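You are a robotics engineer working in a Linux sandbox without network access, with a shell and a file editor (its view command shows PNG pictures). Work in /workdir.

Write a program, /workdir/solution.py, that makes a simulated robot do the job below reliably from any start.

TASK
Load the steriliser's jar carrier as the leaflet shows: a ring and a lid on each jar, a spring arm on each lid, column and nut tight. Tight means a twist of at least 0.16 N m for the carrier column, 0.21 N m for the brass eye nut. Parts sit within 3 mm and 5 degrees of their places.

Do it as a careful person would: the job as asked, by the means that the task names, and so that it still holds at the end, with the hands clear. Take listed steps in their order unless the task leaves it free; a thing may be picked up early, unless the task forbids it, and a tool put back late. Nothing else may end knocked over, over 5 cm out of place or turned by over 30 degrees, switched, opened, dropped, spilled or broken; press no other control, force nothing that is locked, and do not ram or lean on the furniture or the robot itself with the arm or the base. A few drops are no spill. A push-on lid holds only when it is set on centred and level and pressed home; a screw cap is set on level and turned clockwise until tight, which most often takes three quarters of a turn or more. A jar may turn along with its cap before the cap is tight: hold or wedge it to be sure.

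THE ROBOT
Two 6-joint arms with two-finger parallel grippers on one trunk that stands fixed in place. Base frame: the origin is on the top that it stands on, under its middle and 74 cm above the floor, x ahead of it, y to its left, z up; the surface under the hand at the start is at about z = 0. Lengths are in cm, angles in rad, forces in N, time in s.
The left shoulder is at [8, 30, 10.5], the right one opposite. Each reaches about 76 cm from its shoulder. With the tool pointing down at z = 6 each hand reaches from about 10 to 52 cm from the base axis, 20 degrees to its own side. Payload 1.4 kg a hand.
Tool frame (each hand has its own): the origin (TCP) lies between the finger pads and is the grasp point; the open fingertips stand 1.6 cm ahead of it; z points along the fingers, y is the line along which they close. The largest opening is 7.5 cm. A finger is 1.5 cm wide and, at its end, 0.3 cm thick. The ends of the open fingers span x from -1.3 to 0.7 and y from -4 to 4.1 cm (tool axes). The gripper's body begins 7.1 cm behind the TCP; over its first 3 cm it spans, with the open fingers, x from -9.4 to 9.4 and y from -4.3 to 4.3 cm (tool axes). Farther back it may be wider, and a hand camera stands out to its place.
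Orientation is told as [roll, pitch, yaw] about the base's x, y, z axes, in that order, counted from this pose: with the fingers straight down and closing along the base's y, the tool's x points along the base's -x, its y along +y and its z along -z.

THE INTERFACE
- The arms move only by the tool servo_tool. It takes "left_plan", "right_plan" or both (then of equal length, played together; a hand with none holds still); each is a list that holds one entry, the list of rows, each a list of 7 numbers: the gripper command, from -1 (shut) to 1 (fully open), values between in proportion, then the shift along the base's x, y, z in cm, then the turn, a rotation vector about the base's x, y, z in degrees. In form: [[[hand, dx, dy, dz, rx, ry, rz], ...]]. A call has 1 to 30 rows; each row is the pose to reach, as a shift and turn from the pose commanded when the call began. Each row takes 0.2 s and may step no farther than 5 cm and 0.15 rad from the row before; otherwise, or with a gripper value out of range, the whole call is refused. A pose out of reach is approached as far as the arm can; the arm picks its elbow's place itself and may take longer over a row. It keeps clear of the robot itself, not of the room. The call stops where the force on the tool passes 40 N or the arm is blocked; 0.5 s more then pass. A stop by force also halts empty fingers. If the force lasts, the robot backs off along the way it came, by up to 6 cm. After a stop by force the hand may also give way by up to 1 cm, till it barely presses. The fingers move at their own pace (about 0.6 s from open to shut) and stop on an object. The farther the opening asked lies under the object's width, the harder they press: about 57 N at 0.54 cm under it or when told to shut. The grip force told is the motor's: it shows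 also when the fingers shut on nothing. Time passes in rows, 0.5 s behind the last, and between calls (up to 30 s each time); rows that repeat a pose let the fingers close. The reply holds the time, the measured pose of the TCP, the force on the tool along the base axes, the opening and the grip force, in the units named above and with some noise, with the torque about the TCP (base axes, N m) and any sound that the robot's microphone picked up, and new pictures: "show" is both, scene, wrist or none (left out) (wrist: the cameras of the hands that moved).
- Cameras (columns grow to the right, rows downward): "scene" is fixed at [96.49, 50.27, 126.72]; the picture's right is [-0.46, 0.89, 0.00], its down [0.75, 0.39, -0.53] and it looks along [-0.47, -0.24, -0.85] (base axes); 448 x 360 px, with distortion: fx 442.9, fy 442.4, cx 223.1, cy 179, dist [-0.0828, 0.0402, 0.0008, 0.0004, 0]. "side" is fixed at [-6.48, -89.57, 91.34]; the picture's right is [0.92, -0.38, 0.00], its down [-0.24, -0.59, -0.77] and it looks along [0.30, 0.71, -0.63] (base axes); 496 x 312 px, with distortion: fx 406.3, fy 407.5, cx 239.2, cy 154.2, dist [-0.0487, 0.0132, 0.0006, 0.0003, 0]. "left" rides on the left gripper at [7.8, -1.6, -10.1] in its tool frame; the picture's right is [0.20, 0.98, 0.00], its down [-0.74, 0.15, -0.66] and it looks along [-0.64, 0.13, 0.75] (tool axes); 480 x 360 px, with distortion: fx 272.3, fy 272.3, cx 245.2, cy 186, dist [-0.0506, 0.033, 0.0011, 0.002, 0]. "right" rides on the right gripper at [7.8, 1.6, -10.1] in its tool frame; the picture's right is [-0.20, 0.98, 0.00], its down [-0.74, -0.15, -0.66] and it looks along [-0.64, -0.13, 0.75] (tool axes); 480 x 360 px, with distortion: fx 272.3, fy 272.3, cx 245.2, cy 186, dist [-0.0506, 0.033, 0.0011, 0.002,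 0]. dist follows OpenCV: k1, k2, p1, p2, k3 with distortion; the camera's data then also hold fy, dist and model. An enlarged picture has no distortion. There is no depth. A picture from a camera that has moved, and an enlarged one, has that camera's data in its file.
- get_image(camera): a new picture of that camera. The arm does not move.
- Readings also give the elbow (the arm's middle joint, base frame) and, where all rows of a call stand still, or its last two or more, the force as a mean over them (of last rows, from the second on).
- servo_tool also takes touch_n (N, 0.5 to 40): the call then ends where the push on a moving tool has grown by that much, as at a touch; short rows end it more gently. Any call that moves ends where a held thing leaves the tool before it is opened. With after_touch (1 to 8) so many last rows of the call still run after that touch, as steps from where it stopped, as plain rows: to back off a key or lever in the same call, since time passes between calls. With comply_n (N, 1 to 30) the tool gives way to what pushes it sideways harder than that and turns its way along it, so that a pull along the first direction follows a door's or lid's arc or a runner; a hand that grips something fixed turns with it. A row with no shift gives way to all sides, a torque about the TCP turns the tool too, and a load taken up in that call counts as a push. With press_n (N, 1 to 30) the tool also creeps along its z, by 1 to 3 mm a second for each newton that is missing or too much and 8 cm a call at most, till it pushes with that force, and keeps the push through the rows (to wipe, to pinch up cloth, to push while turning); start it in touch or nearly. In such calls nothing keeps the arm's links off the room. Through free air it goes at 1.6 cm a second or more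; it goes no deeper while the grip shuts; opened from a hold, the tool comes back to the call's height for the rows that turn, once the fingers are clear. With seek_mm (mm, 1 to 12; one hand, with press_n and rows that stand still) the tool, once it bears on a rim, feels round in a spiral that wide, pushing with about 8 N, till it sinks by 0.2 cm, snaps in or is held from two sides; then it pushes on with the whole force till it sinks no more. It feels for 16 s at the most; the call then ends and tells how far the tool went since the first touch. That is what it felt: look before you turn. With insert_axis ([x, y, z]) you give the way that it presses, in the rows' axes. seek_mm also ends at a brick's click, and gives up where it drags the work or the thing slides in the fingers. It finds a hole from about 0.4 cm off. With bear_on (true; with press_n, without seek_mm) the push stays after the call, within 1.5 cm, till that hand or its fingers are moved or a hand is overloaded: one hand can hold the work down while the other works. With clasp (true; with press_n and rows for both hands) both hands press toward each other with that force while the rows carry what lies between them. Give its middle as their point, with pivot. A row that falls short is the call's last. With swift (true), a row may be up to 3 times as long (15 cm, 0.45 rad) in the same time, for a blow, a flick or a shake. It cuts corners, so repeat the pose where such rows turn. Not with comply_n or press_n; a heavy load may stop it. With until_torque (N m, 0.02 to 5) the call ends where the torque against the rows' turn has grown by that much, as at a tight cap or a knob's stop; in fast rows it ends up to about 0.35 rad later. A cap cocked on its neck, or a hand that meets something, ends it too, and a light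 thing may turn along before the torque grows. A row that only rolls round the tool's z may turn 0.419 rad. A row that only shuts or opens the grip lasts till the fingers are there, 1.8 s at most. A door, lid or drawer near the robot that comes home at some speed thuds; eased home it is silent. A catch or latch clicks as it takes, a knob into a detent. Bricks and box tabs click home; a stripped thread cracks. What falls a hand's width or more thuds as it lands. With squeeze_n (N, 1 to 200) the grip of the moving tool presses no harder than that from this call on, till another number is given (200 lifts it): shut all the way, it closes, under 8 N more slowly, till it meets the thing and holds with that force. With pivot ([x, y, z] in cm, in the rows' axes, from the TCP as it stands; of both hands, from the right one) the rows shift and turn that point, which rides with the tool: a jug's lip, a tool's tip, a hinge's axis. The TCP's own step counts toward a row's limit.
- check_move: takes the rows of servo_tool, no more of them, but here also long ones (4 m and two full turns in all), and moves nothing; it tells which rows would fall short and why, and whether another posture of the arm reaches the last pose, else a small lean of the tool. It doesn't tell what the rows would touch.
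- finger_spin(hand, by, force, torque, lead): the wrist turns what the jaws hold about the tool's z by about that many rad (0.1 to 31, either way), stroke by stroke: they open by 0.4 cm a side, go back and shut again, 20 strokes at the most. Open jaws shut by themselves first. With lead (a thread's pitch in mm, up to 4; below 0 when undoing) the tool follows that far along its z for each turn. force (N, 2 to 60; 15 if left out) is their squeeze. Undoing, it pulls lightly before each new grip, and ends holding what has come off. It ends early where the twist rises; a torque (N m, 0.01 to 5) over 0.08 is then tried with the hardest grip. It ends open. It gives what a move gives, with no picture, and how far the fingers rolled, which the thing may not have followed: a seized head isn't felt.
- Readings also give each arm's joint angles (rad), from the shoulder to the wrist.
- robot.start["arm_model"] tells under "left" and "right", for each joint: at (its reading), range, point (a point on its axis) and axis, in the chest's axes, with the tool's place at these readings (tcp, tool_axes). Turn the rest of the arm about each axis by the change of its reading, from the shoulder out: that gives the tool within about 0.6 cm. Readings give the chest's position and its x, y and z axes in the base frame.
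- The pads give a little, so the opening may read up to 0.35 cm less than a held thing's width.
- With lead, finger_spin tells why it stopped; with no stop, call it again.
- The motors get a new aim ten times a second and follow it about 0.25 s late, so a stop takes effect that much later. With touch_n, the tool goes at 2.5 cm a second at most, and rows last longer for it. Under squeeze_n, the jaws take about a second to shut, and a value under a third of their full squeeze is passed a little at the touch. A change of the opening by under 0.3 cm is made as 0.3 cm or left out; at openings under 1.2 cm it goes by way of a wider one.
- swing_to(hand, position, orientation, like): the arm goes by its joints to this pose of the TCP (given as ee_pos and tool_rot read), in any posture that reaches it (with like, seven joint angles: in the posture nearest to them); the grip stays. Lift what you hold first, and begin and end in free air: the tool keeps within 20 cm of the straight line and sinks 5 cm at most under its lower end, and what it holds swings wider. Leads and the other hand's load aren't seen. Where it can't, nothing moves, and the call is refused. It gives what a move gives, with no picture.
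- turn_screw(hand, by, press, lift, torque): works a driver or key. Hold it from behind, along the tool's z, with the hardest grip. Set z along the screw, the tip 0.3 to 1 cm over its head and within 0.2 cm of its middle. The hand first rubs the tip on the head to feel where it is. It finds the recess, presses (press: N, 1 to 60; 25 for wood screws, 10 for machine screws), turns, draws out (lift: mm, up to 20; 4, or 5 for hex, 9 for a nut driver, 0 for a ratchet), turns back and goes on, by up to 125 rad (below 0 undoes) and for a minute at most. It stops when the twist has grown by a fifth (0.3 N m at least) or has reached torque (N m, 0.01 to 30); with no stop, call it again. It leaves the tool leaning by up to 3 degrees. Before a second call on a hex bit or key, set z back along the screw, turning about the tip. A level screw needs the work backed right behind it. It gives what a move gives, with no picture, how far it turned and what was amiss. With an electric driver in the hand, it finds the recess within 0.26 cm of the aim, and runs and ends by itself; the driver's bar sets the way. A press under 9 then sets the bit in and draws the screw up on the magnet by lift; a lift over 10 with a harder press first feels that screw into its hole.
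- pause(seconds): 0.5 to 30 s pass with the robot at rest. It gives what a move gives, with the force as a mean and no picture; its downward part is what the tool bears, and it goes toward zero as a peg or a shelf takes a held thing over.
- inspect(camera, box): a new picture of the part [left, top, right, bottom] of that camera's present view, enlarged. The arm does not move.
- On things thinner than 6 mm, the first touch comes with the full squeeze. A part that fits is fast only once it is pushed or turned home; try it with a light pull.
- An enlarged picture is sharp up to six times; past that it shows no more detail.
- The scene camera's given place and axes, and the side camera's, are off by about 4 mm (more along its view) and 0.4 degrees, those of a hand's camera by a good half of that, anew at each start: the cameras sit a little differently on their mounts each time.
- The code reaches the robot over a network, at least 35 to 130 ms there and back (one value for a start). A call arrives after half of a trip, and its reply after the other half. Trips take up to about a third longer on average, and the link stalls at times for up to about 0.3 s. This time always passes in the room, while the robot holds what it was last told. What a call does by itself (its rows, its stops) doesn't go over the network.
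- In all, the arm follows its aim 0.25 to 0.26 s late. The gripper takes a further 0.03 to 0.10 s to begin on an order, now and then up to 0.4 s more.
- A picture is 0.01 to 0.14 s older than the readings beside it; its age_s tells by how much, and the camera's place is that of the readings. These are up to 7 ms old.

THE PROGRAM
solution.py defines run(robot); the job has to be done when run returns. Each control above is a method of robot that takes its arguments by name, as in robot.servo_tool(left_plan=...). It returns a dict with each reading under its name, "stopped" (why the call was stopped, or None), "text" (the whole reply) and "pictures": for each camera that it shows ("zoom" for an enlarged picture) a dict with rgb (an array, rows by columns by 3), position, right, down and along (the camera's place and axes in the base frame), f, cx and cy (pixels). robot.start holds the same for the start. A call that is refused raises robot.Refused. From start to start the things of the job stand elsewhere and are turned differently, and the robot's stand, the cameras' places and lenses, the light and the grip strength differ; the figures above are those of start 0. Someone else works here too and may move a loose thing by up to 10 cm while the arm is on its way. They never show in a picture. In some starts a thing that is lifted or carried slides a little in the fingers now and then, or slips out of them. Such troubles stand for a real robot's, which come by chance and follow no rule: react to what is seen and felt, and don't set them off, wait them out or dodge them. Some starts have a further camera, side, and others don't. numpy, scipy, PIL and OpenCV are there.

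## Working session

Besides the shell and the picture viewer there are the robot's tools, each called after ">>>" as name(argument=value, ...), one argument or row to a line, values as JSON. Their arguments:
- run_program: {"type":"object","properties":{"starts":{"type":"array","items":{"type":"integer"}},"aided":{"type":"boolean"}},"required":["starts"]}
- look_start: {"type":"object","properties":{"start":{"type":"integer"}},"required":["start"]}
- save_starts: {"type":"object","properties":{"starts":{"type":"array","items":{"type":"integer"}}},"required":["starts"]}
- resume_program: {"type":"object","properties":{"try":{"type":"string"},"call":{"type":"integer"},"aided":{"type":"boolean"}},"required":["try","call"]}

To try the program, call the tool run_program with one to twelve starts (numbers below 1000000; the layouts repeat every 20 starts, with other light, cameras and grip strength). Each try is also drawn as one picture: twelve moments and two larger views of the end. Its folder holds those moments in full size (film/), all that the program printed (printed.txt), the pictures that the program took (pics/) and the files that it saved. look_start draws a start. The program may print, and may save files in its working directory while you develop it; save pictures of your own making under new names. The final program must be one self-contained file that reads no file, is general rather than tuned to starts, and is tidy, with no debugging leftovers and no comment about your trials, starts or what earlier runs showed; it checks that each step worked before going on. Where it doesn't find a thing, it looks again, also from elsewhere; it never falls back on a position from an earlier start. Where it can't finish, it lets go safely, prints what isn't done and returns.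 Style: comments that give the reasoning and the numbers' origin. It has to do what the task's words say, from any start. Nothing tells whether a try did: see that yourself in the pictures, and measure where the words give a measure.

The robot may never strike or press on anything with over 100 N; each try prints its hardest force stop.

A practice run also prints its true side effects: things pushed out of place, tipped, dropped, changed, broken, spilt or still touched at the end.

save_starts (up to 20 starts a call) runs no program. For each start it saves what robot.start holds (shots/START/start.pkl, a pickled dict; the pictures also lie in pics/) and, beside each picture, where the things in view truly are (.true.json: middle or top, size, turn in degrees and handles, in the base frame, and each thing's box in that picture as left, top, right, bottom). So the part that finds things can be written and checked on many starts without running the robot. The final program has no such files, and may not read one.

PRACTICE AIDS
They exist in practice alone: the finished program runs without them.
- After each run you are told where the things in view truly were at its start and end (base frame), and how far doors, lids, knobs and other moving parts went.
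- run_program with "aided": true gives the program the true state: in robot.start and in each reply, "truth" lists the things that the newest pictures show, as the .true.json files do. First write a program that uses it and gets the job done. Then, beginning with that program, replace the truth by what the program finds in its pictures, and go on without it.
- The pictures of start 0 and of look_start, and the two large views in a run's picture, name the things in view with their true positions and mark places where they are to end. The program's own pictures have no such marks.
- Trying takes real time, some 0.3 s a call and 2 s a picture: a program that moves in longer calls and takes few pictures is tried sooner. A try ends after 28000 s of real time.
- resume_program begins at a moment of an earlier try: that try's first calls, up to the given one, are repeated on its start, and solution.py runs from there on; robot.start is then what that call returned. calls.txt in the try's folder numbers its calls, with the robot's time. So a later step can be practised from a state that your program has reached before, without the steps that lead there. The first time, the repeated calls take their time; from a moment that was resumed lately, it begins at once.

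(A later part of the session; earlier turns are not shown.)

```bash
cd /workdir; for f in hook ld st lay b7 e23 mont; do echo "#### $f"; cat dev/$f.py; done
```

```text
#### hook


# ======================= dev only
import pickle, time, os, re
np.set_printoptions(precision=2, suppress=True, linewidth=220)
VIEWS=[0]; TRUTH=[None]; TAG=['']
_look=Arm.look
class _R:
    def __init__(s,robot): s.__dict__['r']=robot; s.__dict__['n']=0
    def __getattr__(s,k):
        f=getattr(s.r,k)
        if k in('start','Refused'): return f
        def g(**kw):
            r=f(**kw); s.__dict__['n']+=1
            if r.get('truth') is not None: TRUTH[0]=r['truth']
            if r.get('stopped'): print('   [call %d %s stopped: %s]'%(s.n,k,r['stopped']))
            if k=='servo_tool' and re.search('short|reach|itself|clear',r['text']): print('   [call %d text: %s]'%(s.n,' '.join(l for l in r['text'].split('\n') if not re.match('(left_|right_|clock|chest|truth)',l))[:400]))
            return r
        return g
def _look2(self,*a,**k):
    v=_look(self,*a,**k); VIEWS[0]+=1
    d={k:x for k,x in v.__dict__.items() if k in('focal','centre','pose','size','q','on_tool','tool')}
    d.update(png=cv2.imencode('.png',v.rgb)[1],free=cv2.imencode('.png',v.free)[1],side=self.side,width=self.width,truth=TRUTH[0],tag=TAG[0],call=getattr(self.robot,'n',0),errors=self.errors,tool=self.pose,mount=self.mount,told=self.told)
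    pickle.dump(d,open('views_%03d.pkl'%VIEWS[0],'wb')); v.n=VIEWS[0]
    return v
Arm.look=_look2
def things(name,r=None): return [t for t in (r or TRUTH[0]) if name in t['name']]
def show(a,tag=''):
    T=a.pose; print(tag,'#%d'%a.robot.n,'t',a.reply.get('clock'),'tip',T[:3,3],'z',T[:3,2],'F',a.force,'T',a.torque,'w',a.width,'gf',a.reply[a.side+'_finger_force'])
def snap(robot,name,P,w=14,cam='scene'):
    v=View(robot.start['pictures'][cam]); u=v.pixels(np.array(P,float)); s=w*v.focal[0]/norm(v.pose[:3,3]-P)
    s=max(s,v.size[0]/6); sz=np.array([s,s*v.size[1]/v.size[0]]); c=np.clip(u-sz/2,0,v.size-sz)
    r=robot.inspect(camera=cam,box=[int(x) for x in (*c,*(c+sz))]); cv2.imwrite(name+'.png',r['pictures']['zoom']['rgb'][:,:,::-1]); return r
def jgo(a,q,**k):
    n=int(np.abs(q-a.q).max()/0.1)+1
    return a.follow([a.q+(q-a.q)*(i+1)/n for i in range(n)],**k)

KNAMES={'base':Plate,'cherry':Jar,'jar ring':Ring,'jar lid':Lid,'spring':Spring,'column':Column,'nut':Nut}
def true_frame(job,T):
    """base frame -> calibrated frame, through the plate"""
    b=things('base',T)[0]; P=frame([*b['centre'][:2],0],rot(Z*b['yaw']*DEG))
    return same_way(job.plate.pose,P)@inverse(P)

def save(job,tag=''):
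    arms=(job.left,job.right); r=job.robot; keep=[(a.robot,a.reply) for a in arms]
    job.robot=None
    for a in arms: a.robot=None; a.reply={k:v for k,v in a.reply.items() if k!='pictures'}
    import io
    class P(pickle.Pickler):
        def persistent_id(s,o): return o.__name__ if isinstance(o,type) and globals().get(o.__name__) is o and o.__module__==Job.__module__ else None
    f=open('state_%04d.pkl'%r.n,'wb'); P(f).dump((job,r.start,r.n,TRUTH[0])); f.close(); print('saved',r.n,tag)
    job.robot=r
    for a,(x,y) in zip(arms,keep): a.robot,a.reply=x,y
def load(robot,path):
    class U(pickle.Unpickler):
        def persistent_load(s,n): return globals()[n]
    job,start,n,TRUTH[0]=U(open(path,'rb')).load()
    robot.__dict__['start']=start; robot.__dict__['n']=n; job.robot=job.left.robot=job.right.robot=robot
    return job
#### ld
import glob,pickle,os,sys
sys.path.insert(0,'/workdir/dev')
for _f in sorted(glob.glob('/workdir/src/*.py')): exec(compile(open(_f).read(),_f,'exec'))
np.set_printoptions(precision=2, suppress=True, linewidth=220)
from mont import mont
def lv(run,n=None):
    f=run if n is None else '%s/views_%03d.pkl'%(rn(run),n)
    d=pickle.load(open(f,'rb')); v=View.__new__(View); v.__dict__.update(d)
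    v.rgb=cv2.imdecode(d['png'],1); v.free=cv2.imdecode(d['free'],0); v.n=int(f[-7:-4]); v.file=f; return v
def rn(run):
    return run if '/' in run else sorted(glob.glob('/workdir/runs/%s*'%run))[-1]
def lvs(run): return [lv(f) for f in sorted(glob.glob(rn(run)+'/views_*.pkl'))]
class Fake:
    def __init__(s,i): s.start=pickle.load(open('/workdir/shots/%d/start.pkl'%(i%20),'rb'))
def bgr(v,mask=True):
    im=v.rgb[:,:,::-1].copy()
    if mask: cv2.drawContours(im,cv2.findContours(v.free,cv2.RETR_LIST,cv2.CHAIN_APPROX_NONE)[0],-1,(255,0,255),1)
    return im
def things(name,tr): return [t for t in tr if name in t['name']]
_lv=lv
def lv(*a):
    v=_lv(*a); v.slopes={}; return v
KNAMES={'base':Plate,'cherry':Jar,'jar ring':Ring,'jar lid':Lid,'spring':Spring,'column':Column,'nut':Nut}
def kind_of(name): return [k for n,k in KNAMES.items() if n in name][0]
def draw(v,kind,pose,S=2,enh=False,crop=True,col=(0,255,255)):
    im=bgr(v,0)
    if enh:
        f=im.astype(np.float32); b=cv2.GaussianBlur(f,(0,0),15); im=np.clip(128+(cv2.GaussianBlur(f,(0,0),.7)-b)*3+(b-128)*.6,0,255).astype(np.uint8)
    u=v.pixels(place(pose,kind(pose).hull)); c=(u.min(0)+u.max(0))/2; w=(u.max(0)-u.min(0)).max()*1.15
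    N=int(240*S); s=N/w; M=np.array([[s,0,N/2-s*c[0]],[0,s,N/2-s*c[1]]])
    im=cv2.warpAffine(im,M,(N,N),flags=cv2.INTER_CUBIC)
    sh=np.r_[kind.outline,kind.details]
    for p in showing(sh,pose,v)[2]: cv2.circle(im,tuple((16*(M@np.r_[p,1])).round().astype(int)),int(10*S),col,-1,cv2.LINE_AA,4)
    return im
def groups(run):
    W=pickle.load(open(rn(run)+'/W.pkl','rb')); vs=[v for v in lvs(run) if v.tag not in('cal','survey')]; out=[]
    for t in W['T']:
        c=place(W['W'],np.array(t['centre'])); g=[v for v in vs if v.tag==t['name']]
        g=[v for v in g if min((x for x in W['T'] if x['name']==t['name']),key=lambda x:norm(v.pixels(place(W['W'],np.array(x['centre'])))-v.size/2)) is t]
        if g: out.append((kind_of(t['name']),t,c,g))
    return out
#### st
class Dummy: pass
def state(run,k=-1):
    f=sorted(glob.glob(rn(run)+'/state_*.pkl'))[k]
    class U(pickle.Unpickler):
        def persistent_load(s,n): return globals().get(n,Dummy)
    job,start,n,T=U(open(f,'rb')).load(); job.start=start
    tr={}
    T=truth(int(rn(run).split('start')[-1])) if 0 else T
    return job,T
def true_frame(job,T):
    b=things('base',T)[0]; P=frame([*b['centre'][:2],0],rot(Z*b['yaw']*DEG))
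    return same_way(job.plate.pose,P)@inverse(P)
#### lay
exec(open('/workdir/dev/ld.py').read())
import json
def truth(i):
    out={}
    for f in glob.glob('/workdir/shots/%d/**/*.true.json'%(i%20),recursive=True):
        d=json.load(open(f)); d=d if isinstance(d,list) else d['things']
        for t in d: out[(t['name'],tuple(t['centre']))]=t
    return list(out.values())
if __name__=='__main__':
  L=np.array([6,30,0]);R=np.array([6,-30,0])
  for i in range(20):
    T=truth(i); r=lambda t,F:int(round(norm(flat(np.array(t['centre'])-F))))
    s='%2d'%i
    for nm in ['base','column','cherry','spring']: s+=' %s '%nm[:3]+','.join('%d'%r(t,L)+('t%d'%t['tilt'] if t['tilt']%90>1 else '') for t in things(nm,T))
    for nm in ['jar ring','jar lid','nut']: s+=' %s '%nm[-3:]+','.join('%d/%d'%(r(t,L),r(t,R))+('t%d'%t['tilt'] if t['tilt']>1 else '') for t in things(nm,T))
    print(s)
  print([t for t in T if 'nut' in t['name'] or 'col' in t['name']], set(t['name'] for t in T))
#### b7
exec(open('/workdir/dev/ld.py').read())
exec(open('/workdir/dev/st.py').read())
import time
def setup(run):
    job,T=state(run); V=lvs(run); W=true_frame(job,T); vs=[v for v in V if v.tag=='survey']
    for side in ('left','right'):
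        cal=[v for v in V if v.tag=='cal' and v.side==side][-8:]; pl=place(job.plate.pose,np.concatenate([circle(r,.8) for r in (2,4,6,8,9.5)]))
        g=np.median(np.concatenate([hues(v.sample(v.rgb,v.pixels(pl)))[v.sees(v.pixels(pl))] for v in cal]),0)
        for v in vs:
            if v.side==side: v.grey=g
    return job,T,W,vs
def check(run,verbose=False):
    job,T,W,vs=setup(run); t0=time.time(); room=Room((job.left,job.right)); room.ground=G=map_ground(vs,job.plate,np.array([job.left.foot,job.right.foot])); room.parts=[job.plate]
    im=np.zeros(G.to_mat.shape+(3,),np.uint8); im[G.to_clear<0]=(60,110,160); im[G.to_mat<0]=(160,110,60); im[G.to_tall<0]=255
    out=run[4:]
    for k in KINDS_:
        ps=detect(k,vs,room,k.count,[k.level]); room.parts+=ps; out+=' %s'%k.__name__[:3]
        for t in [t for t in T if kind_of(t['name']) is k]:
            c=place(W,np.array(t['centre'])); p=min(ps,key=lambda p:norm(p.middle-c),default=None)
            if p is None or norm(p.middle-c)>1.5: out+=' MISS(%.0f,%.0f)'%tuple(c[:2]); continue
            out+=' %.0f/%.0f'%(10*norm(p.middle-c),abs(between(p.axis,Z)/DEG-t['tilt']))
        for p in ps:
            for q in place(p.pose,p.hull): cv2.circle(im,tuple(((q[:2]-G.points[0,0,:2])/.5).round().astype(int)[::-1]),0,(0,255,0))
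    cv2.imwrite('/workdir/v/map_%s.png'%run[-2:],im[::-1,::-1]); print(out,'%.0fs'%(time.time()-t0),flush=True); return job,room
KINDS_=(Ring,Lid,Nut,Jar,Spring,Column)
if __name__=='__main__':
    for run in sys.argv[1:]: check(run)
#### e23
def run(robot):
    robot=_R(robot); TRUTH[0]=robot.start['truth']
    job=Job(robot); TAG[0]='cal'; job.calibrate_arms(); TAG[0]='survey'; save(job,'cal'); job.survey_views(); robot.get_image(camera='scene'); save(job)
#### mont
import cv2, numpy as np, sys
def mont(ims, cols, scale=1.0, labels=None):
    ims=[cv2.resize(i,None,fx=scale,fy=scale,interpolation=cv2.INTER_CUBIC if scale>1 else cv2.INTER_AREA) if scale!=1 else i.copy() for i in ims]
    h=max(i.shape[0] for i in ims); w=max(i.shape[1] for i in ims)
    rows=(len(ims)+cols-1)//cols
    out=np.zeros((rows*h,cols*w,3),np.uint8)
    for k,i in enumerate(ims):
        if labels: cv2.putText(i,str(labels[k]),(4,16),cv2.FONT_HERSHEY_SIMPLEX,0.5,(0,255,255),1,cv2.LINE_AA)
        out[(k//cols)*h:(k//cols)*h+i.shape[0],(k%cols)*w:(k%cols)*w+i.shape[1]]=i
    return out
if __name__=='__main__':
    out,cols,scale=sys.argv[1],int(sys.argv[2]),float(sys.argv[3])
    fs=sys.argv[4:]
    cv2.imwrite(out,mont([cv2.imread(f) for f in fs],cols,scale,[f.split('/')[-1][:-4] for f in fs]))
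```

>>> run_program(
  starts=[22,24,25,27,28,29,30,31],
  aided=true,
)

```text
start 22: the program ran to its end; ended at 206 s after 94 calls; force stops 0; side effects: none; picture: runs/031_start22/film.png
truly, at the start (base frame, cm): round carrier base middle [36.0, 18.6, 1.0], turned -170.0 degrees; small cherry jar middle [27.8, 58.0, 4.3], turned -85.0 degrees; rubber jar ring middle [26.8, -1.0, 1.8], turned -90.0 degrees; glass jar lid middle [35.8, -10.5, 1.5], turned -90.0 degrees; small cherry jar middle [25.9, 42.5, 4.3], turned 98.0 degrees; rubber jar ring middle [26.8, -10.5, 1.8], turned -90.0 degrees; glass jar lid middle [36.8, -26.3, 1.2], turned 70.0 degrees; small cherry jar middle [34.9, 59.7, 4.3], turned -85.0 degrees; rubber jar ring middle [26.8, -20.0, 1.8], turned -90.0 degrees; glass jar lid middle [44.8, -1.0, 1.5], turned -90.0 degrees; small cherry jar middle [50.0, 62.5, 4.0], turned 126.0 degrees; rubber jar ring middle [35.8, -1.0, 1.8], turned -90.0 degrees; glass jar lid middle [44.8, -10.5, 1.5], turned -90.0 degrees; four-armed lid spring middle [42.5, 40.3, 1.5], turned 88.0 degrees; carrier column middle [24.4, 38.0, 2.3], turned 86.0 degrees; brass eye nut middle [61.3, -7.9, 1.4], turned -106.0 degrees
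truly, at the end (base frame, cm): round carrier base middle [36.0, 18.6, 1.0], turned -170.0 degrees; small cherry jar middle [27.8, 58.0, 4.3], turned -85.0 degrees; rubber jar ring middle [26.8, -1.0, 1.8], turned -90.0 degrees; glass jar lid middle [35.8, -10.5, 1.5], turned -90.0 degrees; small cherry jar middle [25.9, 42.5, 4.3], turned 98.0 degrees; rubber jar ring middle [26.8, -10.5, 1.8], turned -90.0 degrees; glass jar lid middle [36.8, -26.3, 1.2], turned 70.0 degrees; small cherry jar middle [34.9, 59.7, 4.3], turned -85.0 degrees; rubber jar ring middle [26.8, -20.0, 1.8], turned -90.0 degrees; glass jar lid middle [44.8, -1.0, 1.5], turned -90.0 degrees; small cherry jar middle [50.0, 62.5, 4.0], turned 126.0 degrees; rubber jar ring middle [35.8, -1.0, 1.8], turned -90.0 degrees; glass jar lid middle [44.8, -10.5, 1.5], turned -90.0 degrees; four-armed lid spring middle [42.5, 40.3, 1.5], turned 88.0 degrees; carrier column middle [24.4, 38.0, 2.3], turned 86.0 degrees; brass eye nut middle [61.3, -7.9, 1.4], turned -106.0 degrees
left arm calibrated on 12 views, misfit 0.35 mm
right arm calibrated on 8 views, misfit 0.29 mm
saved 46 cal
saved 94

start 24: the program ran to its end; ended at 199 s after 94 calls; force stops 0; side effects: none; picture: runs/031_start24/film.png
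truly, at the start (base frame, cm): round carrier base middle [30.9, 32.6, 1.0], turned -7.0 degrees; small cherry jar middle [9.9, 64.4, 3.5], turned -107.0 degrees; rubber jar ring middle [20.9, 8.9, 1.8], turned -85.0 degrees; glass jar lid middle [30.8, -1.4, 1.5], turned 27.0 degrees; small cherry jar middle [22.6, 60.8, 4.3], turned 77.0 degrees; rubber jar ring middle [21.8, -0.6, 1.8], turned -85.0 degrees; glass jar lid middle [31.1, -11.2, 1.5], turned -112.0 degrees; small cherry jar middle [32.7, 68.3, 4.3], turned 5.0 degrees; rubber jar ring middle [22.6, -10.0, 1.8], turned -85.0 degrees; glass jar lid middle [40.4, 12.6, 1.5], turned 81.0 degrees; small cherry jar middle [44.1, 70.5, 4.3], turned 18.0 degrees; rubber jar ring middle [29.9, 9.7, 1.8], turned -85.0 degrees; glass jar lid middle [44.0, 0.5, 1.5], turned 29.0 degrees; four-armed lid spring middle [36.7, 51.1, 1.5], turned -16.0 degrees; carrier column middle [14.6, 56.9, 1.5], turned -139.0 degrees; brass eye nut middle [40.6, -13.0, 2.2], turned 52.0 degrees
truly, at the end (base frame, cm): round carrier base middle [30.9, 32.6, 1.0], turned -7.0 degrees; small cherry jar middle [9.9, 64.4, 3.5], turned -107.0 degrees; rubber jar ring middle [20.9, 8.9, 1.8], turned -85.0 degrees; glass jar lid middle [30.8, -1.4, 1.5], turned 27.0 degrees; small cherry jar middle [22.6, 60.8, 4.3], turned 77.0 degrees; rubber jar ring middle [21.8, -0.6, 1.8], turned -85.0 degrees; glass jar lid middle [31.1, -11.2, 1.5], turned -112.0 degrees; small cherry jar middle [32.7, 68.3, 4.3], turned 5.0 degrees; rubber jar ring middle [22.6, -10.0, 1.8], turned -85.0 degrees; glass jar lid middle [40.4, 12.6, 1.5], turned 81.0 degrees; small cherry jar middle [44.1, 70.5, 4.3], turned 18.0 degrees; rubber jar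 ring middle [29.9, 9.7, 1.8], turned -85.0 degrees; glass jar lid middle [44.0, 0.5, 1.5], turned 29.0 degrees; four-armed lid spring middle [36.7, 51.1, 1.5], turned -16.0 degrees; carrier column middle [14.6, 56.9, 1.5], turned -139.0 degrees; brass eye nut middle [40.6, -13.0, 2.2], turned 52.0 degrees
left arm calibrated on 12 views, misfit 0.28 mm
right arm calibrated on 8 views, misfit 0.31 mm
saved 47 cal
saved 94

start 25: the program ran to its end; ended at 195 s after 95 calls; force stops 0; side effects: none; picture: runs/031_start25/film.png
truly, at the start (base frame, cm): round carrier base middle [27.5, 29.6, 1.0], turned -89.0 degrees; small cherry jar middle [1.1, 64.2, 3.5], turned -106.0 degrees; rubber jar ring middle [21.7, 12.7, 1.8], turned -91.0 degrees; glass jar lid middle [28.7, 1.3, 1.5], turned -180.0 degrees; small cherry jar middle [12.6, 62.6, 3.5], turned 12.0 degrees; rubber jar ring middle [21.5, 3.2, 1.8], turned -91.0 degrees; glass jar lid middle [34.2, -10.4, 1.5], turned 144.0 degrees; small cherry jar middle [30.8, 70.5, 4.3], turned -90.0 degrees; rubber jar ring middle [21.4, -6.3, 1.8], turned -91.0 degrees; glass jar lid middle [39.7, 12.4, 1.5], turned -91.0 degrees; small cherry jar middle [39.8, 70.5, 4.3], turned -90.0 degrees; rubber jar ring middle [30.7, 12.5, 1.8], turned -91.0 degrees; glass jar lid middle [45.3, -3.9, 1.2], turned 73.0 degrees; four-armed lid spring middle [33.6, 46.5, 1.5], turned 75.0 degrees; carrier column middle [12.8, 49.5, 1.4], turned 91.0 degrees; brass eye nut middle [38.2, -3.6, 2.2], turned 24.0 degrees
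truly, at the end (base frame, cm): round carrier base middle [27.5, 29.6, 1.0], turned -89.0 degrees; small cherry jar middle [1.1, 64.2, 3.5], turned -106.0 degrees; rubber jar ring middle [21.7, 12.7, 1.8], turned -91.0 degrees; glass jar lid middle [28.7, 1.3, 1.5], turned -180.0 degrees; small cherry jar middle [12.6, 62.6, 3.5], turned 12.0 degrees; rubber jar ring middle [21.5, 3.2, 1.8], turned -91.0 degrees; glass jar lid middle [34.2, -10.4, 1.5], turned 144.0 degrees; small cherry jar middle [30.8, 70.5, 4.3], turned -90.0 degrees; rubber jar ring middle [21.4, -6.3, 1.8], turned -91.0 degrees; glass jar lid middle [39.7, 12.4, 1.5], turned -91.0 degrees; small cherry jar middle [39.8, 70.5, 4.3], turned -90.0 degrees; rubber jar ring middle [30.7, 12.5, 1.8], turned -91.0 degrees; glass jar lid middle [45.3, -3.9, 1.2], turned 73.0 degrees; four-armed lid spring middle [33.6, 46.5, 1.5], turned 75.0 degrees; carrier column middle [12.8, 49.5, 1.4], turned 91.0 degrees; brass eye nut middle [38.2, -3.6, 2.2], turned 24.0 degrees
left arm calibrated on 12 views, misfit 0.32 mm
right arm calibrated on 7 views, misfit 0.38 mm
saved 47 cal
saved 95

start 27: the program ran to its end; ended at 198 s after 92 calls; force stops 0; side effects: none; picture: runs/031_start27/film.png
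truly, at the start (base frame, cm): round carrier base middle [25.5, 21.5, 1.0], turned 179.0 degrees; small cherry jar middle [10.1, 67.3, 3.5], turned 81.0 degrees; rubber jar ring middle [26.8, 4.0, 1.8], turned -90.0 degrees; glass jar lid middle [36.8, -3.8, 1.5], turned 79.0 degrees; small cherry jar middle [25.4, 55.9, 4.3], turned 118.0 degrees; rubber jar ring middle [26.8, -5.5, 1.8], turned -90.0 degrees; glass jar lid middle [35.8, -15.0, 1.5], turned -90.0 degrees; small cherry jar middle [36.5, 64.8, 4.3], turned -90.0 degrees; rubber jar ring middle [26.8, -15.0, 1.8], turned -90.0 degrees; glass jar lid middle [44.8, 4.0, 1.5], turned -90.0 degrees; small cherry jar middle [47.4, 57.1, 4.3], turned -162.0 degrees; rubber jar ring middle [35.8, 4.0, 1.8], turned -90.0 degrees; glass jar lid middle [49.8, -8.0, 1.3], turned -55.0 degrees; four-armed lid spring middle [39.2, 42.8, 1.8], turned -3.0 degrees; carrier column middle [21.6, 43.9, 1.9], turned 120.0 degrees; brass eye nut middle [45.6, -20.8, 1.4], turned -150.0 degrees
truly, at the end (base frame, cm): round carrier base middle [25.5, 21.5, 1.0], turned 179.0 degrees; small cherry jar middle [10.1, 67.3, 3.5], turned 81.0 degrees; rubber jar ring middle [26.8, 4.0, 1.8], turned -90.0 degrees; glass jar lid middle [36.8, -3.8, 1.5], turned 79.0 degrees; small cherry jar middle [25.4, 55.9, 4.3], turned 118.0 degrees; rubber jar ring middle [26.8, -5.5, 1.8], turned -90.0 degrees; glass jar lid middle [35.8, -15.0, 1.5], turned -90.0 degrees; small cherry jar middle [36.5, 64.8, 4.3], turned -90.0 degrees; rubber jar ring middle [26.8, -15.0, 1.8], turned -90.0 degrees; glass jar lid middle [44.8, 4.0, 1.5], turned -90.0 degrees; small cherry jar middle [47.4, 57.1, 4.3], turned -162.0 degrees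; rubber jar ring middle [35.8, 4.0, 1.8], turned -90.0 degrees; glass jar lid middle [49.8, -8.0, 1.3], turned -55.0 degrees; four-armed lid spring middle [39.2, 42.8, 1.8], turned -3.0 degrees; carrier column middle [21.6, 43.9, 1.9], turned 120.0 degrees; brass eye nut middle [45.6, -20.8, 1.4], turned -150.0 degrees
left arm calibrated on 12 views, misfit 0.32 mm
right arm calibrated on 8 views, misfit 0.30 mm
saved 46 cal
saved 92

start 28: the program ran to its end; ended at 200 s after 91 calls; force stops 0; side effects: none; picture: runs/031_start28/film.png
truly, at the start (base frame, cm): round carrier base middle [29.8, 23.0, 1.0], turned 8.0 degrees; small cherry jar middle [14.9, 69.0, 3.5], turned 68.0 degrees; rubber jar ring middle [26.8, 4.0, 1.8], turned -90.0 degrees; glass jar lid middle [35.3, -3.5, 1.5], turned 11.0 degrees; small cherry jar middle [23.8, 42.3, 4.3], turned -116.0 degrees; rubber jar ring middle [26.8, -5.5, 1.8], turned -90.0 degrees; glass jar lid middle [40.8, -18.7, 1.5], turned -172.0 degrees; small cherry jar middle [35.8, 65.5, 4.3], turned -90.0 degrees; rubber jar ring middle [26.8, -15.0, 1.8], turned -90.0 degrees; glass jar lid middle [47.4, 6.3, 1.5], turned -2.0 degrees; small cherry jar middle [47.3, 67.9, 4.3], turned 167.0 degrees; rubber jar ring middle [35.8, 4.0, 1.8], turned -90.0 degrees; glass jar lid middle [44.8, -5.5, 1.5], turned -90.0 degrees; four-armed lid spring middle [40.8, 46.1, 1.5], turned 70.0 degrees; carrier column middle [18.5, 53.8, 1.4], turned -135.0 degrees; brass eye nut middle [42.6, -11.9, 2.2], turned 155.0 degrees
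truly, at the end (base frame, cm): round carrier base middle [29.8, 23.0, 1.0], turned 8.0 degrees; small cherry jar middle [14.9, 69.0, 3.5], turned 68.0 degrees; rubber jar ring middle [26.8, 4.0, 1.8], turned -90.0 degrees; glass jar lid middle [35.3, -3.5, 1.5], turned 11.0 degrees; small cherry jar middle [23.8, 42.3, 4.3], turned -116.0 degrees; rubber jar ring middle [26.8, -5.5, 1.8], turned -90.0 degrees; glass jar lid middle [40.8, -18.7, 1.5], turned -172.0 degrees; small cherry jar middle [35.8, 65.5, 4.3], turned -90.0 degrees; rubber jar ring middle [26.8, -15.0, 1.8], turned -90.0 degrees; glass jar lid middle [47.4, 6.3, 1.5], turned -2.0 degrees; small cherry jar middle [47.3, 67.9, 4.3], turned 167.0 degrees; rubber jar ring middle [35.8, 4.0, 1.8], turned -90.0 degrees; glass jar lid middle [44.8, -5.5, 1.5], turned -90.0 degrees; four-armed lid spring middle [40.8, 46.1, 1.5], turned 70.0 degrees; carrier column middle [18.5, 53.8, 1.4], turned -135.0 degrees; brass eye nut middle [42.6, -11.9, 2.2], turned 155.0 degrees
left arm calibrated on 12 views, misfit 0.36 mm
right arm calibrated on 8 views, misfit 0.27 mm
saved 46 cal
saved 91

start 29: the program ran to its end; ended at 204 s after 93 calls; force stops 0; side effects: none; picture: runs/031_start29/film.png
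truly, at the start (base frame, cm): round carrier base middle [28.1, 14.2, 1.0], turned 167.0 degrees; small cherry jar middle [24.9, 55.8, 4.3], turned 4.0 degrees; rubber jar ring middle [27.9, -6.0, 1.8], turned -91.0 degrees; glass jar lid middle [36.6, -15.7, 1.5], turned -91.0 degrees; small cherry jar middle [17.3, 33.1, 3.5], turned 140.0 degrees; rubber jar ring middle [27.6, -15.5, 1.8], turned -91.0 degrees; glass jar lid middle [38.9, -23.6, 1.5], turned 13.0 degrees; small cherry jar middle [35.8, 55.5, 4.3], turned -90.0 degrees; rubber jar ring middle [27.4, -25.0, 1.8], turned -91.0 degrees; glass jar lid middle [45.9, -6.4, 1.5], turned -91.0 degrees; small cherry jar middle [44.8, 55.5, 4.3], turned -90.0 degrees; rubber jar ring middle [36.9, -6.2, 1.8], turned -91.0 degrees; glass jar lid middle [44.2, -15.4, 1.5], turned 99.0 degrees; four-armed lid spring middle [40.3, 40.0, 2.5], turned -45.0 degrees; carrier column middle [25.2, 40.7, 2.0], turned 109.0 degrees; brass eye nut middle [45.3, -33.6, 1.4], turned 98.0 degrees
truly, at the end (base frame, cm): round carrier base middle [28.1, 14.2, 1.0], turned 167.0 degrees; small cherry jar middle [24.9, 55.8, 4.3], turned 4.0 degrees; rubber jar ring middle [27.9, -6.0, 1.8], turned -91.0 degrees; glass jar lid middle [36.6, -15.7, 1.5], turned -91.0 degrees; small cherry jar middle [17.3, 33.1, 3.5], turned 140.0 degrees; rubber jar ring middle [27.6, -15.5, 1.8], turned -91.0 degrees; glass jar lid middle [38.9, -23.6, 1.5], turned 13.0 degrees; small cherry jar middle [35.8, 55.5, 4.3], turned -90.0 degrees; rubber jar ring middle [27.4, -25.0, 1.8], turned -91.0 degrees; glass jar lid middle [45.9, -6.4, 1.5], turned -91.0 degrees; small cherry jar middle [44.8, 55.5, 4.3], turned -90.0 degrees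; rubber jar ring middle [36.9, -6.2, 1.8], turned -91.0 degrees; glass jar lid middle [44.2, -15.4, 1.5], turned 99.0 degrees; four-armed lid spring middle [40.3, 40.0, 2.5], turned -45.0 degrees; carrier column middle [25.2, 40.7, 2.0], turned 109.0 degrees; brass eye nut middle [45.3, -33.6, 1.4], turned 98.0 degrees
left arm calibrated on 12 views, misfit 0.30 mm
right arm calibrated on 8 views, misfit 0.21 mm
saved 47 cal
saved 93

start 30: the program ran to its end; ended at 188 s after 93 calls; force stops 0; side effects: none; picture: runs/031_start30/film.png
truly, at the start (base frame, cm): round carrier base middle [25.8, 24.6, 1.0], turned -95.0 degrees; small cherry jar middle [19.2, 65.9, 4.3], turned 12.0 degrees; rubber jar ring middle [21.7, 3.8, 1.8], turned -94.0 degrees; glass jar lid middle [30.0, -6.3, 1.5], turned -94.0 degrees; small cherry jar middle [21.8, 56.5, 4.3], turned -90.0 degrees; rubber jar ring middle [21.0, -5.7, 1.8], turned -94.0 degrees; glass jar lid middle [29.0, -19.2, 1.5], turned 147.0 degrees; small cherry jar middle [27.5, 64.6, 4.3], turned 130.0 degrees; rubber jar ring middle [20.4, -15.2, 1.8], turned -94.0 degrees; glass jar lid middle [39.6, 2.5, 1.5], turned -94.0 degrees; small cherry jar middle [39.8, 65.5, 4.3], turned -90.0 degrees; rubber jar ring middle [30.7, 3.1, 1.8], turned -94.0 degrees; glass jar lid middle [40.8, -10.6, 1.5], turned 0.0 degrees; four-armed lid spring middle [35.3, 40.6, 1.5], turned 52.0 degrees; carrier column middle [8.2, 47.5, 1.4], turned 177.0 degrees; brass eye nut middle [41.8, -18.0, 2.2], turned 99.0 degrees
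truly, at the end (base frame, cm): round carrier base middle [25.8, 24.6, 1.0], turned -95.0 degrees; small cherry jar middle [19.2, 65.9, 4.3], turned 12.0 degrees; rubber jar ring middle [21.7, 3.8, 1.8], turned -94.0 degrees; glass jar lid middle [30.0, -6.3, 1.5], turned -94.0 degrees; small cherry jar middle [21.8, 56.5, 4.3], turned -90.0 degrees; rubber jar ring middle [21.0, -5.7, 1.8], turned -94.0 degrees; glass jar lid middle [29.0, -19.2, 1.5], turned 147.0 degrees; small cherry jar middle [27.5, 64.6, 4.3], turned 130.0 degrees; rubber jar ring middle [20.4, -15.2, 1.8], turned -94.0 degrees; glass jar lid middle [39.6, 2.5, 1.5], turned -94.0 degrees; small cherry jar middle [39.8, 65.5, 4.3], turned -90.0 degrees; rubber jar ring middle [30.7, 3.1, 1.8], turned -94.0 degrees; glass jar lid middle [40.8, -10.6, 1.5], turned 0.0 degrees; four-armed lid spring middle [35.3, 40.6, 1.5], turned 52.0 degrees; carrier column middle [8.2, 47.5, 1.4], turned 177.0 degrees; brass eye nut middle [41.8, -18.0, 2.2], turned 99.0 degrees
left arm calibrated on 12 views, misfit 0.30 mm
right arm calibrated on 8 views, misfit 0.24 mm
saved 46 cal
saved 93

start 31: the program ran to its end; ended at 211 s after 94 calls; force stops 0; side effects: none; picture: runs/031_start31/film.png
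truly, at the start (base frame, cm): round carrier base middle [27.2, 13.9, 1.0], turned -177.0 degrees; small cherry jar middle [23.8, 48.8, 4.3], turned -122.0 degrees; rubber jar ring middle [26.8, -6.0, 1.8], turned -90.0 degrees; glass jar lid middle [35.8, -15.5, 1.5], turned -90.0 degrees; small cherry jar middle [17.6, 32.1, 3.5], turned -98.0 degrees; rubber jar ring middle [26.8, -15.5, 1.8], turned -90.0 degrees; glass jar lid middle [41.6, -26.1, 1.5], turned -137.0 degrees; small cherry jar middle [39.4, 56.3, 4.3], turned 159.0 degrees; rubber jar ring middle [26.8, -25.0, 1.8], turned -90.0 degrees; glass jar lid middle [44.8, -6.0, 1.5], turned -90.0 degrees; small cherry jar middle [48.3, 56.3, 4.3], turned 46.0 degrees; rubber jar ring middle [35.8, -6.0, 1.8], turned -90.0 degrees; glass jar lid middle [47.3, -14.2, 1.5], turned 28.0 degrees; four-armed lid spring middle [41.0, 35.5, 2.1], turned -96.0 degrees; carrier column middle [26.5, 32.2, 2.2], turned 110.0 degrees; brass eye nut middle [50.5, -27.9, 1.4], turned -4.0 degrees
truly, at the end (base frame, cm): round carrier base middle [27.2, 13.9, 1.0], turned -177.0 degrees; small cherry jar middle [23.8, 48.8, 4.3], turned -122.0 degrees; rubber jar ring middle [26.8, -6.0, 1.8], turned -90.0 degrees; glass jar lid middle [35.8, -15.5, 1.5], turned -90.0 degrees; small cherry jar middle [17.6, 32.1, 3.5], turned -98.0 degrees; rubber jar ring middle [26.8, -15.5, 1.8], turned -90.0 degrees; glass jar lid middle [41.6, -26.1, 1.5], turned -137.0 degrees; small cherry jar middle [39.4, 56.3, 4.3], turned 159.0 degrees; rubber jar ring middle [26.8, -25.0, 1.8], turned -90.0 degrees; glass jar lid middle [44.8, -6.0, 1.5], turned -90.0 degrees; small cherry jar middle [48.3, 56.3, 4.3], turned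 46.0 degrees; rubber jar ring middle [35.8, -6.0, 1.8], turned -90.0 degrees; glass jar lid middle [47.3, -14.2, 1.5], turned 28.0 degrees; four-armed lid spring middle [41.0, 35.5, 2.1], turned -96.0 degrees; carrier column middle [26.5, 32.2, 2.2], turned 110.0 degrees; brass eye nut middle [50.5, -27.9, 1.4], turned -4.0 degrees
left arm calibrated on 12 views, misfit 0.27 mm
right arm calibrated on 8 views, misfit 0.27 mm
saved 47 cal
saved 94
```

View /workdir/start0/pics/000_scene.png

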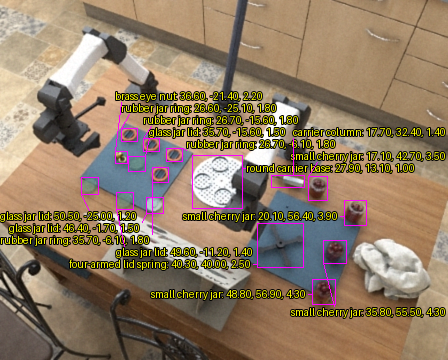

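```bash
cd /workdir; cat dev/m1.py dev/m3.py dev/m4.py
```

```text
def zoom(a,part,m=1.2):
    c=part.middle; P=place(part.pose,part.hull); return a.look(c+(P-c)*(1+m/max(part.radius,2)))
def view_pose(job,a,c,roll=0,h=8,zmin=10.5):
    for lean in (0,10,20,30,40):
        p=a.leaning(c,lean*DEG,roll*DEG); p=shifted(p,-p[:3,2]*max(h,(zmin-c[2])/np.cos(lean*DEG))); q=a.posture(p)
        if q is not None and job.room.clearance(a,[p],HAND)[0]>1: return q
def init_truth(job,T,zs=True):
    W=true_frame(job,T); job.W=W
    for t in T:
        k=[k for n,k in KNAMES.items() if n in t['name']][0]; c=place(W,np.array(t['centre']))
        if k is Plate: continue
        R=rot(Y*np.pi/2) if k in(Column,Nut) else W[:3,:3]@rot(Z*t['yaw']*DEG) if k is Spring else np.eye(3)
        job.room.parts.append(k(frame(c-R[:,2]*k.height/2,R)))
    job.room.parts.append(job.plate); job.room.floor=0.8
def lying_fit(part,views):
    k=type(part); c=part.middle
    Rs=[rot(Z*a)@rot(Y*np.pi/2)@rot(Z*b) for a in np.arange(16)*np.pi/8 for b in ((0,np.pi/6) if k is Column else (0,.8,1.57,2.4))]
    part.pose,s=max((fit_edges(k,frame(c-R[:,2]*k.height/2,R),views,[1,1,1,.3,.3,.3],(.8,.6,.4,.25,.15,.1,.06)) for R in Rs),key=lambda x:x[1]); return s
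def refit(a,part,d=(.5,.5,.5,.1,.1,.1),tag=''):
    v=zoom(a,part); p,s=fit_edges(type(part),part.pose,[v],d); m=part.middle; ax=part.axis; part.pose=p
    print(' refit',tag,part.name,'view',v.n,'%.2f'%s,'moved',part.middle-m,'%.1f deg'%(between(ax,part.axis)/DEG),'tilt %.1f'%(between(Z,part.axis)/DEG)); return s
def inhand(a,d=(.5,.5,.5,.1,.1,.1)):
    a.held.pose=a.pose@a.hold; s=refit(a,a.held,d,'in hand'); a.hold=inverse(a.pose)@a.held.pose; print('   hold',a.hold[:3,3],a.hold[:3,2]); return s
def precise(a,goal,tag='',point=np.zeros(3),**k):
    n=a.robot.n; a.line(goal,step=.7); r=a.settle(goal,point,**k)
    print('   settle',tag,a.robot.n-n,'calls',(place(a.pose,point)-place(goal,point))*10,'%.2f deg'%(norm(rotvec(goal@inverse(a.pose)))/DEG))
def words(r): return ' '.join(l for l in r['text'].split('\n') if not re.match('(left_|right_|clock|chest|truth)',l))[:600]
def track(job,a):
    P=job.plate; c=P.pose[:3,3]; v=a.look(c+circle(10.5,PLATE_TOP)); p=follow_plate(v,P.pose)
    if p is None: print('  plate lost',v.n); return
    s=fit_edges(Plate,p,[v],[.01]*3+[.001]*3,(.06,))[1]
    print('  plate %.2f'%s,p[:3,3]-c,'%.1f deg'%(wrap(bearing(p[:3,0])-bearing(P.pose[:3,0]))/DEG),'tilt %.1f'%(between(p[:3,2],Z)/DEG),'view',v.n)
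    for x in getattr(job,'loaded',[]): x.pose=p@inverse(P.pose)@x.pose
    P.pose=p
def best_pose(job,a,part,base,lean,ways,azimuths,width):
    fb=finger_balls(width); hi=fb[:,2]<-1
    poses=[base@part.grip(z,lean) for z in azimuths]
    gaps=np.minimum(job.room.clearance(a,poses,np.r_[HAND,fb[hi]],[part]),.8+job.room.clearance(a,poses,fb[~hi],[part],floor=-5))
    roll=np.array([abs(wrap(bearing(-p[:3,0])-bearing(p[:3,3]-a.foot))) for p in poses])
    sc=np.minimum(gaps,2)-.3*roll
    for i in np.argsort(-sc):
        if gaps[i]<.3: continue
        p=poses[i]
        if all(a.posture(x) is not None for x in [p]+[shifted(p,up*Z-back*p[:3,2]) for up,back in ways]): return sc[i],azimuths[i],p
AZ=np.arange(24)*15*DEG
def take(job,a,part,seat,rim,squeeze=None):
    W=min(7.5,part.width+2.2); opts=[]
    for lean in np.array([0,10,20,30])*DEG:
        x=best_pose(job,a,part,part.pose,lean,[(0,6),(2,0),(2,3)],AZ,W)
        y=x and best_pose(job,a,part,seat,lean,[(rim+1.5,0),(1,3)],AZ if not isinstance(part,Spring) else AZ,part.width+1.5)
        if y: opts.append((min(x[0],y[0])-2*lean,lean,x[1],y[1]))
    s,lean,az,az2=max(opts); print('take',part.name,'score %.2f'%s,np.array([lean,az,az2])/DEG)
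    g=part.grip(az,lean); p=part.pose@g; a.open_to(W); job.go(a,shifted(p,-6*p[:3,2])); refit(a,part,tag='pre')
    if between(part.axis,Z)<3*DEG: part.pose=turned(part.pose,swing(part.axis,Z),part.middle)
    p=part.pose@g; a.line(shifted(p,-2*p[:3,2]),step=1); a.settle(shifted(p,-2*p[:3,2]),within=.2); refit(a,part,(.2,.2,.1,.03,.03,.03),tag='near')
    p=part.pose@g; a.line(shifted(p,-.5*p[:3,2]),step=.5); a.edge_to(p); a.settle(p); print('  at',(a.tip-p[:3,3])*10)
    a.open_to(0,6 if (squeeze or part.squeeze)<8 else 2,squeeze_n=squeeze or part.squeeze); show(a,'closed')
    a.held=part; a.hold=inverse(g); a.line(shifted(a.pose,2*Z),step=.7); inhand(a,(.3,.3,.3,.1,.1,.1)); print('  planned',inverse(g)[:3,3]); show(a,'lifted')
    return seat@part.grip(az2,lean)
def put(job,a,seat,rim,tool,ref=None,push=2,name='put'):
    part=a.held
    def goal(h):
        g=tool@a.hold; R=swing(g[:3,2],Z)@g[:3,:3]
        if isinstance(part,Spring): R=same_way(seat(),g)[:3,:3]
        return frame(seat()[:3,3]+h*Z,R)@inverse(a.hold)
    def foot(): return place(a.pose,a.hold[:3,3])-seat()[:3,3]
    job.go(a,goal(rim+1.8)); a.line(goal(rim+1.2),step=.4)
    for k in range(5):
        track(job,a); inhand(a,(.15,.15,.15,.05,.05,.05))
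        if ref: refit(a,ref,(.1,.1,.03,.004,.004,.01),'ref')
        tr=[foot()*10]
        for h in (.7,.4,.2,.05): a.edge_to(goal(rim+h),a.hold[:3,3],part.twist); tr.append(foot()*10)
        a.edge_to(goal(rim-.5),a.hold[:3,3],part.twist,free=False,push=(0,1)); tr.append(foot()*10); print('  creep',*tr,a.force)
        if foot()[2]<rim-.2: break
        a.line(shifted(a.pose,1.3*Z),step=.4,free=False); a.edge_to(goal(rim+1),a.hold[:3,3],part.twist)
    a.line(shifted(a.pose,-(foot()[2]+.05)*Z),step=.25,free=False,push=(0,push)); print('  down',foot()*10,a.force); inhand(a,(.15,.15,.15,.05,.05,.05)); snap(job.robot,name,part.middle,10)
    part.pose=a.pose@a.hold
def release(job,a,name='rel'):
    part=a.held; a.held=None; a.open_to(part.width+1.2,2); a.line(shifted(a.pose,1*Z-3*a.pose[:3,2]),step=.7,free=False); track(job,a)
    refit(a,part,(.2,.2,.2,.05,.05,.05),'placed'); print('  in plate',place(inverse(job.plate.pose),part.pose[:3,3])); snap(job.robot,name,part.middle,10)
    job.loaded=getattr(job,'loaded',[])+[part]
def level(p): return frame(p[:3,3],swing(p[:3,2],Z)@p[:3,:3])
def of(job,k): return [p for p in job.room.parts if isinstance(p,k) and p not in getattr(job,'loaded',[])]
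def jar_seat(job,jar,h):
    P=job.plate.pose; c=place(inverse(P),place(jar.pose,5*Z)); return level(P@frame([c[0],c[1],.8+h]))
def tips_of(a): return np.array([[x,y*(a.width/2+d),1.6] for x in (-.7,.7) for y in (-1,1) for d in (0,.35)])
def hook_pose(job,a,jar,b,gap,up,tilt=15*DEG):
    """tool pose: pinch in direction b from the neck's middle"""
    inv=inverse(a.hold); u=unit(flat(inv[:3,3]*0+place(inv,1.1*Z))); R=rot(Z*b)@rot(-Y*tilt)@rot(-Z*bearing(u))
    top=jar_seat(job,jar,7.0)[:3,3]; ring=frame((0,0,0),R); far=place(ring,-2.1*u+.15*Z); low=place(ring@inv,tips_of(a))[:,2].min()
    c=top-heading(b)*(2.0+gap)-flat(far); c[2]=top[2]+up-low
    return frame(c,R)@inv,place(a.hold,-2.1*u)
def hook(job,a,jar,name,pull=-.05,tilt=15*DEG):
    ring=a.held; best=[]
    for b in AZ:
        p=hook_pose(job,a,jar,b,.3,.2,tilt)[0]; g=room_for(job,a,p,2,[ring,jar]); qs=[a.posture(x) for x in (p,shifted(p,3*Z))]
        if all(q is not None for q in qs): best.append((min(g,2)+2*min(.4,*(margin(a,q) for q in qs)),b))
    s,b=max(best); print('hook',s,b/DEG)
    H=lambda gap,up: hook_pose(job,a,jar,b,gap,up,tilt)
    job.go(a,H(.3,2.5)[0]); a.line(H(.3,1.6)[0],step=.4); track(job,a); inhand(a,(.15,.15,.15,.05,.05,.05)); refit(a,jar,(.1,.1,.03,.004,.004,.01),'ref')
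    tr=[]
    for gap,up in ((.3,1.1),(.3,.7),(.2,.4),(.1,.25),(pull,.2)):
        g,pt=H(gap,up); a.edge_to(g,pt,1.5,free=gap>.15); tr.append(rot(-Z*b)@(place(a.pose,pt)-place(g,pt))*10)
    print('  miss',*tr); inhand(a,(.15,.15,.15,.05,.05,.05)); snap(job.robot,name+'a',ring.middle,10)
    a.held=None; a.open_to(1.5,3); snap(job.robot,name+'b',ring.middle,10); a.line(shifted(a.pose,3*Z),step=.6)
    ring.pose=jar_seat(job,jar,6.1); refit(a,ring,(.2,.2,.3,.1,.1,.1),'placed'); job.loaded.append(ring); snap(job.robot,name+'c',ring.middle,10)
    print('  TRUTH',[(t['centre']) for t in TRUTH[0] if ('ring' in t['name'] or 'cherry' in t['name']) and norm(flat(np.array(t['centre'])-ring.middle))<3])
def take_ring(job,a,ring,az0):
    opts=[]
    for lean in np.array([0,10,20,30])*DEG:
        for az in (az0,az0+np.pi):
            for off in Ring.offsets:
                p=ring.pose@ring.grip(az,lean,off); qs=[a.posture(x) for x in (p,shifted(p,-5*p[:3,2]),shifted(p,2*Z))]
                if all(q is not None for q in qs): opts.append((min(2,room_for(job,a,p,2,[ring]))-2*lean,az,lean,off))
    s,*k=max(opts); print('take ring',s,k); g=ring.grip(*k); p=ring.pose@g
    a.open_to(2.0); job.go(a,shifted(p,-5*p[:3,2])); refit(a,ring,tag='pre'); ring.pose=level(ring.pose); p=ring.pose@g
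    a.line(shifted(p,-2*p[:3,2]),step=1); a.settle(shifted(p,-2*p[:3,2]),within=.2); refit(a,ring,(.2,.2,.1,.03,.03,.03),tag='near'); ring.pose=level(ring.pose); p=ring.pose@g
    a.line(shifted(p,-.5*p[:3,2]),step=.5); a.edge_to(p); a.settle(p); print('  at',(a.tip-p[:3,3])*10,ring.pose[:3,3])
    a.open_to(0,3,squeeze_n=12); show(a,'closed'); a.held=ring; a.hold=inverse(g); a.line(shifted(a.pose,2*Z),step=.5); inhand(a,(.3,.3,.3,.1,.1,.1)); print('  planned',inverse(g)[:3,3])
```

```bash
cd /workdir; (python3 -W ignore dev/b7.py 031_start22 031_start24 031_start25 031_start27 & python3 -W ignore dev/b7.py 031_start28 031_start29 031_start30 031_start31; wait) 2>&1 | tail -20; python3 dev/mont.py v/maps.png 4 1.5 v/map_{22,24,25,27,28,29,30,31}.png
```

```text
start28 Rin 4/1 2/1 4/0 4/2 Lid 1/4 3/2 1/1 2/3 Nut 6/6 Jar 6/7 4/1 1/9 MISS(46,67) Spr 3/1 Col 5/6 10s
start22 Rin 3/1 2/1 2/1 9/1 Lid 2/2 3/1 1/5 5/1 Nut 8/16 Jar 4/4 2/2 5/3 7/4 Spr 8/0 Col 1/0 11s
start24 Rin 4/1 4/2 4/2 5/3 Lid 4/4 3/1 5/8 4/2 Nut 5/11 Jar 3/1 3/4 6/5 6/10 Spr 5/0 Col 4/1 9s
start29 Rin 3/1 3/1 2/1 2/1 Lid 3/2 3/1 2/6 5/2 Nut 4/10 Jar 2/8 1/3 2/3 3/3 Spr 4/1 Col 1/1 10s
start25 Rin 2/2 7/1 6/2 4/5 Lid 5/1 6/1 5/9 8/3 Nut 6/3 Jar 4/11 2/4 14/90 3/2 Spr 1/0 Col 4/2 9s
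start30 Rin 3/1 3/2 2/2 5/1 Lid 1/4 3/0 1/5 2/3 Nut 8/5 Jar 7/2 6/2 5/4 10/6 Spr 2/0 Col 4/2 10s
start27 Rin 3/2 6/2 3/2 9/3 Lid 3/4 4/1 6/5 5/2 Nut 3/4 Jar 4/14 3/2 8/5 MISS(48,57) Spr 4/0 Col 7/0 9s
start31 Rin 3/1 3/1 3/0 1/1 Lid 2/3 5/2 7/5 5/3 Nut 6/4 Jar 2/9 1/1 12/87 6/5 Spr 3/1 Col 1/3 10s
```

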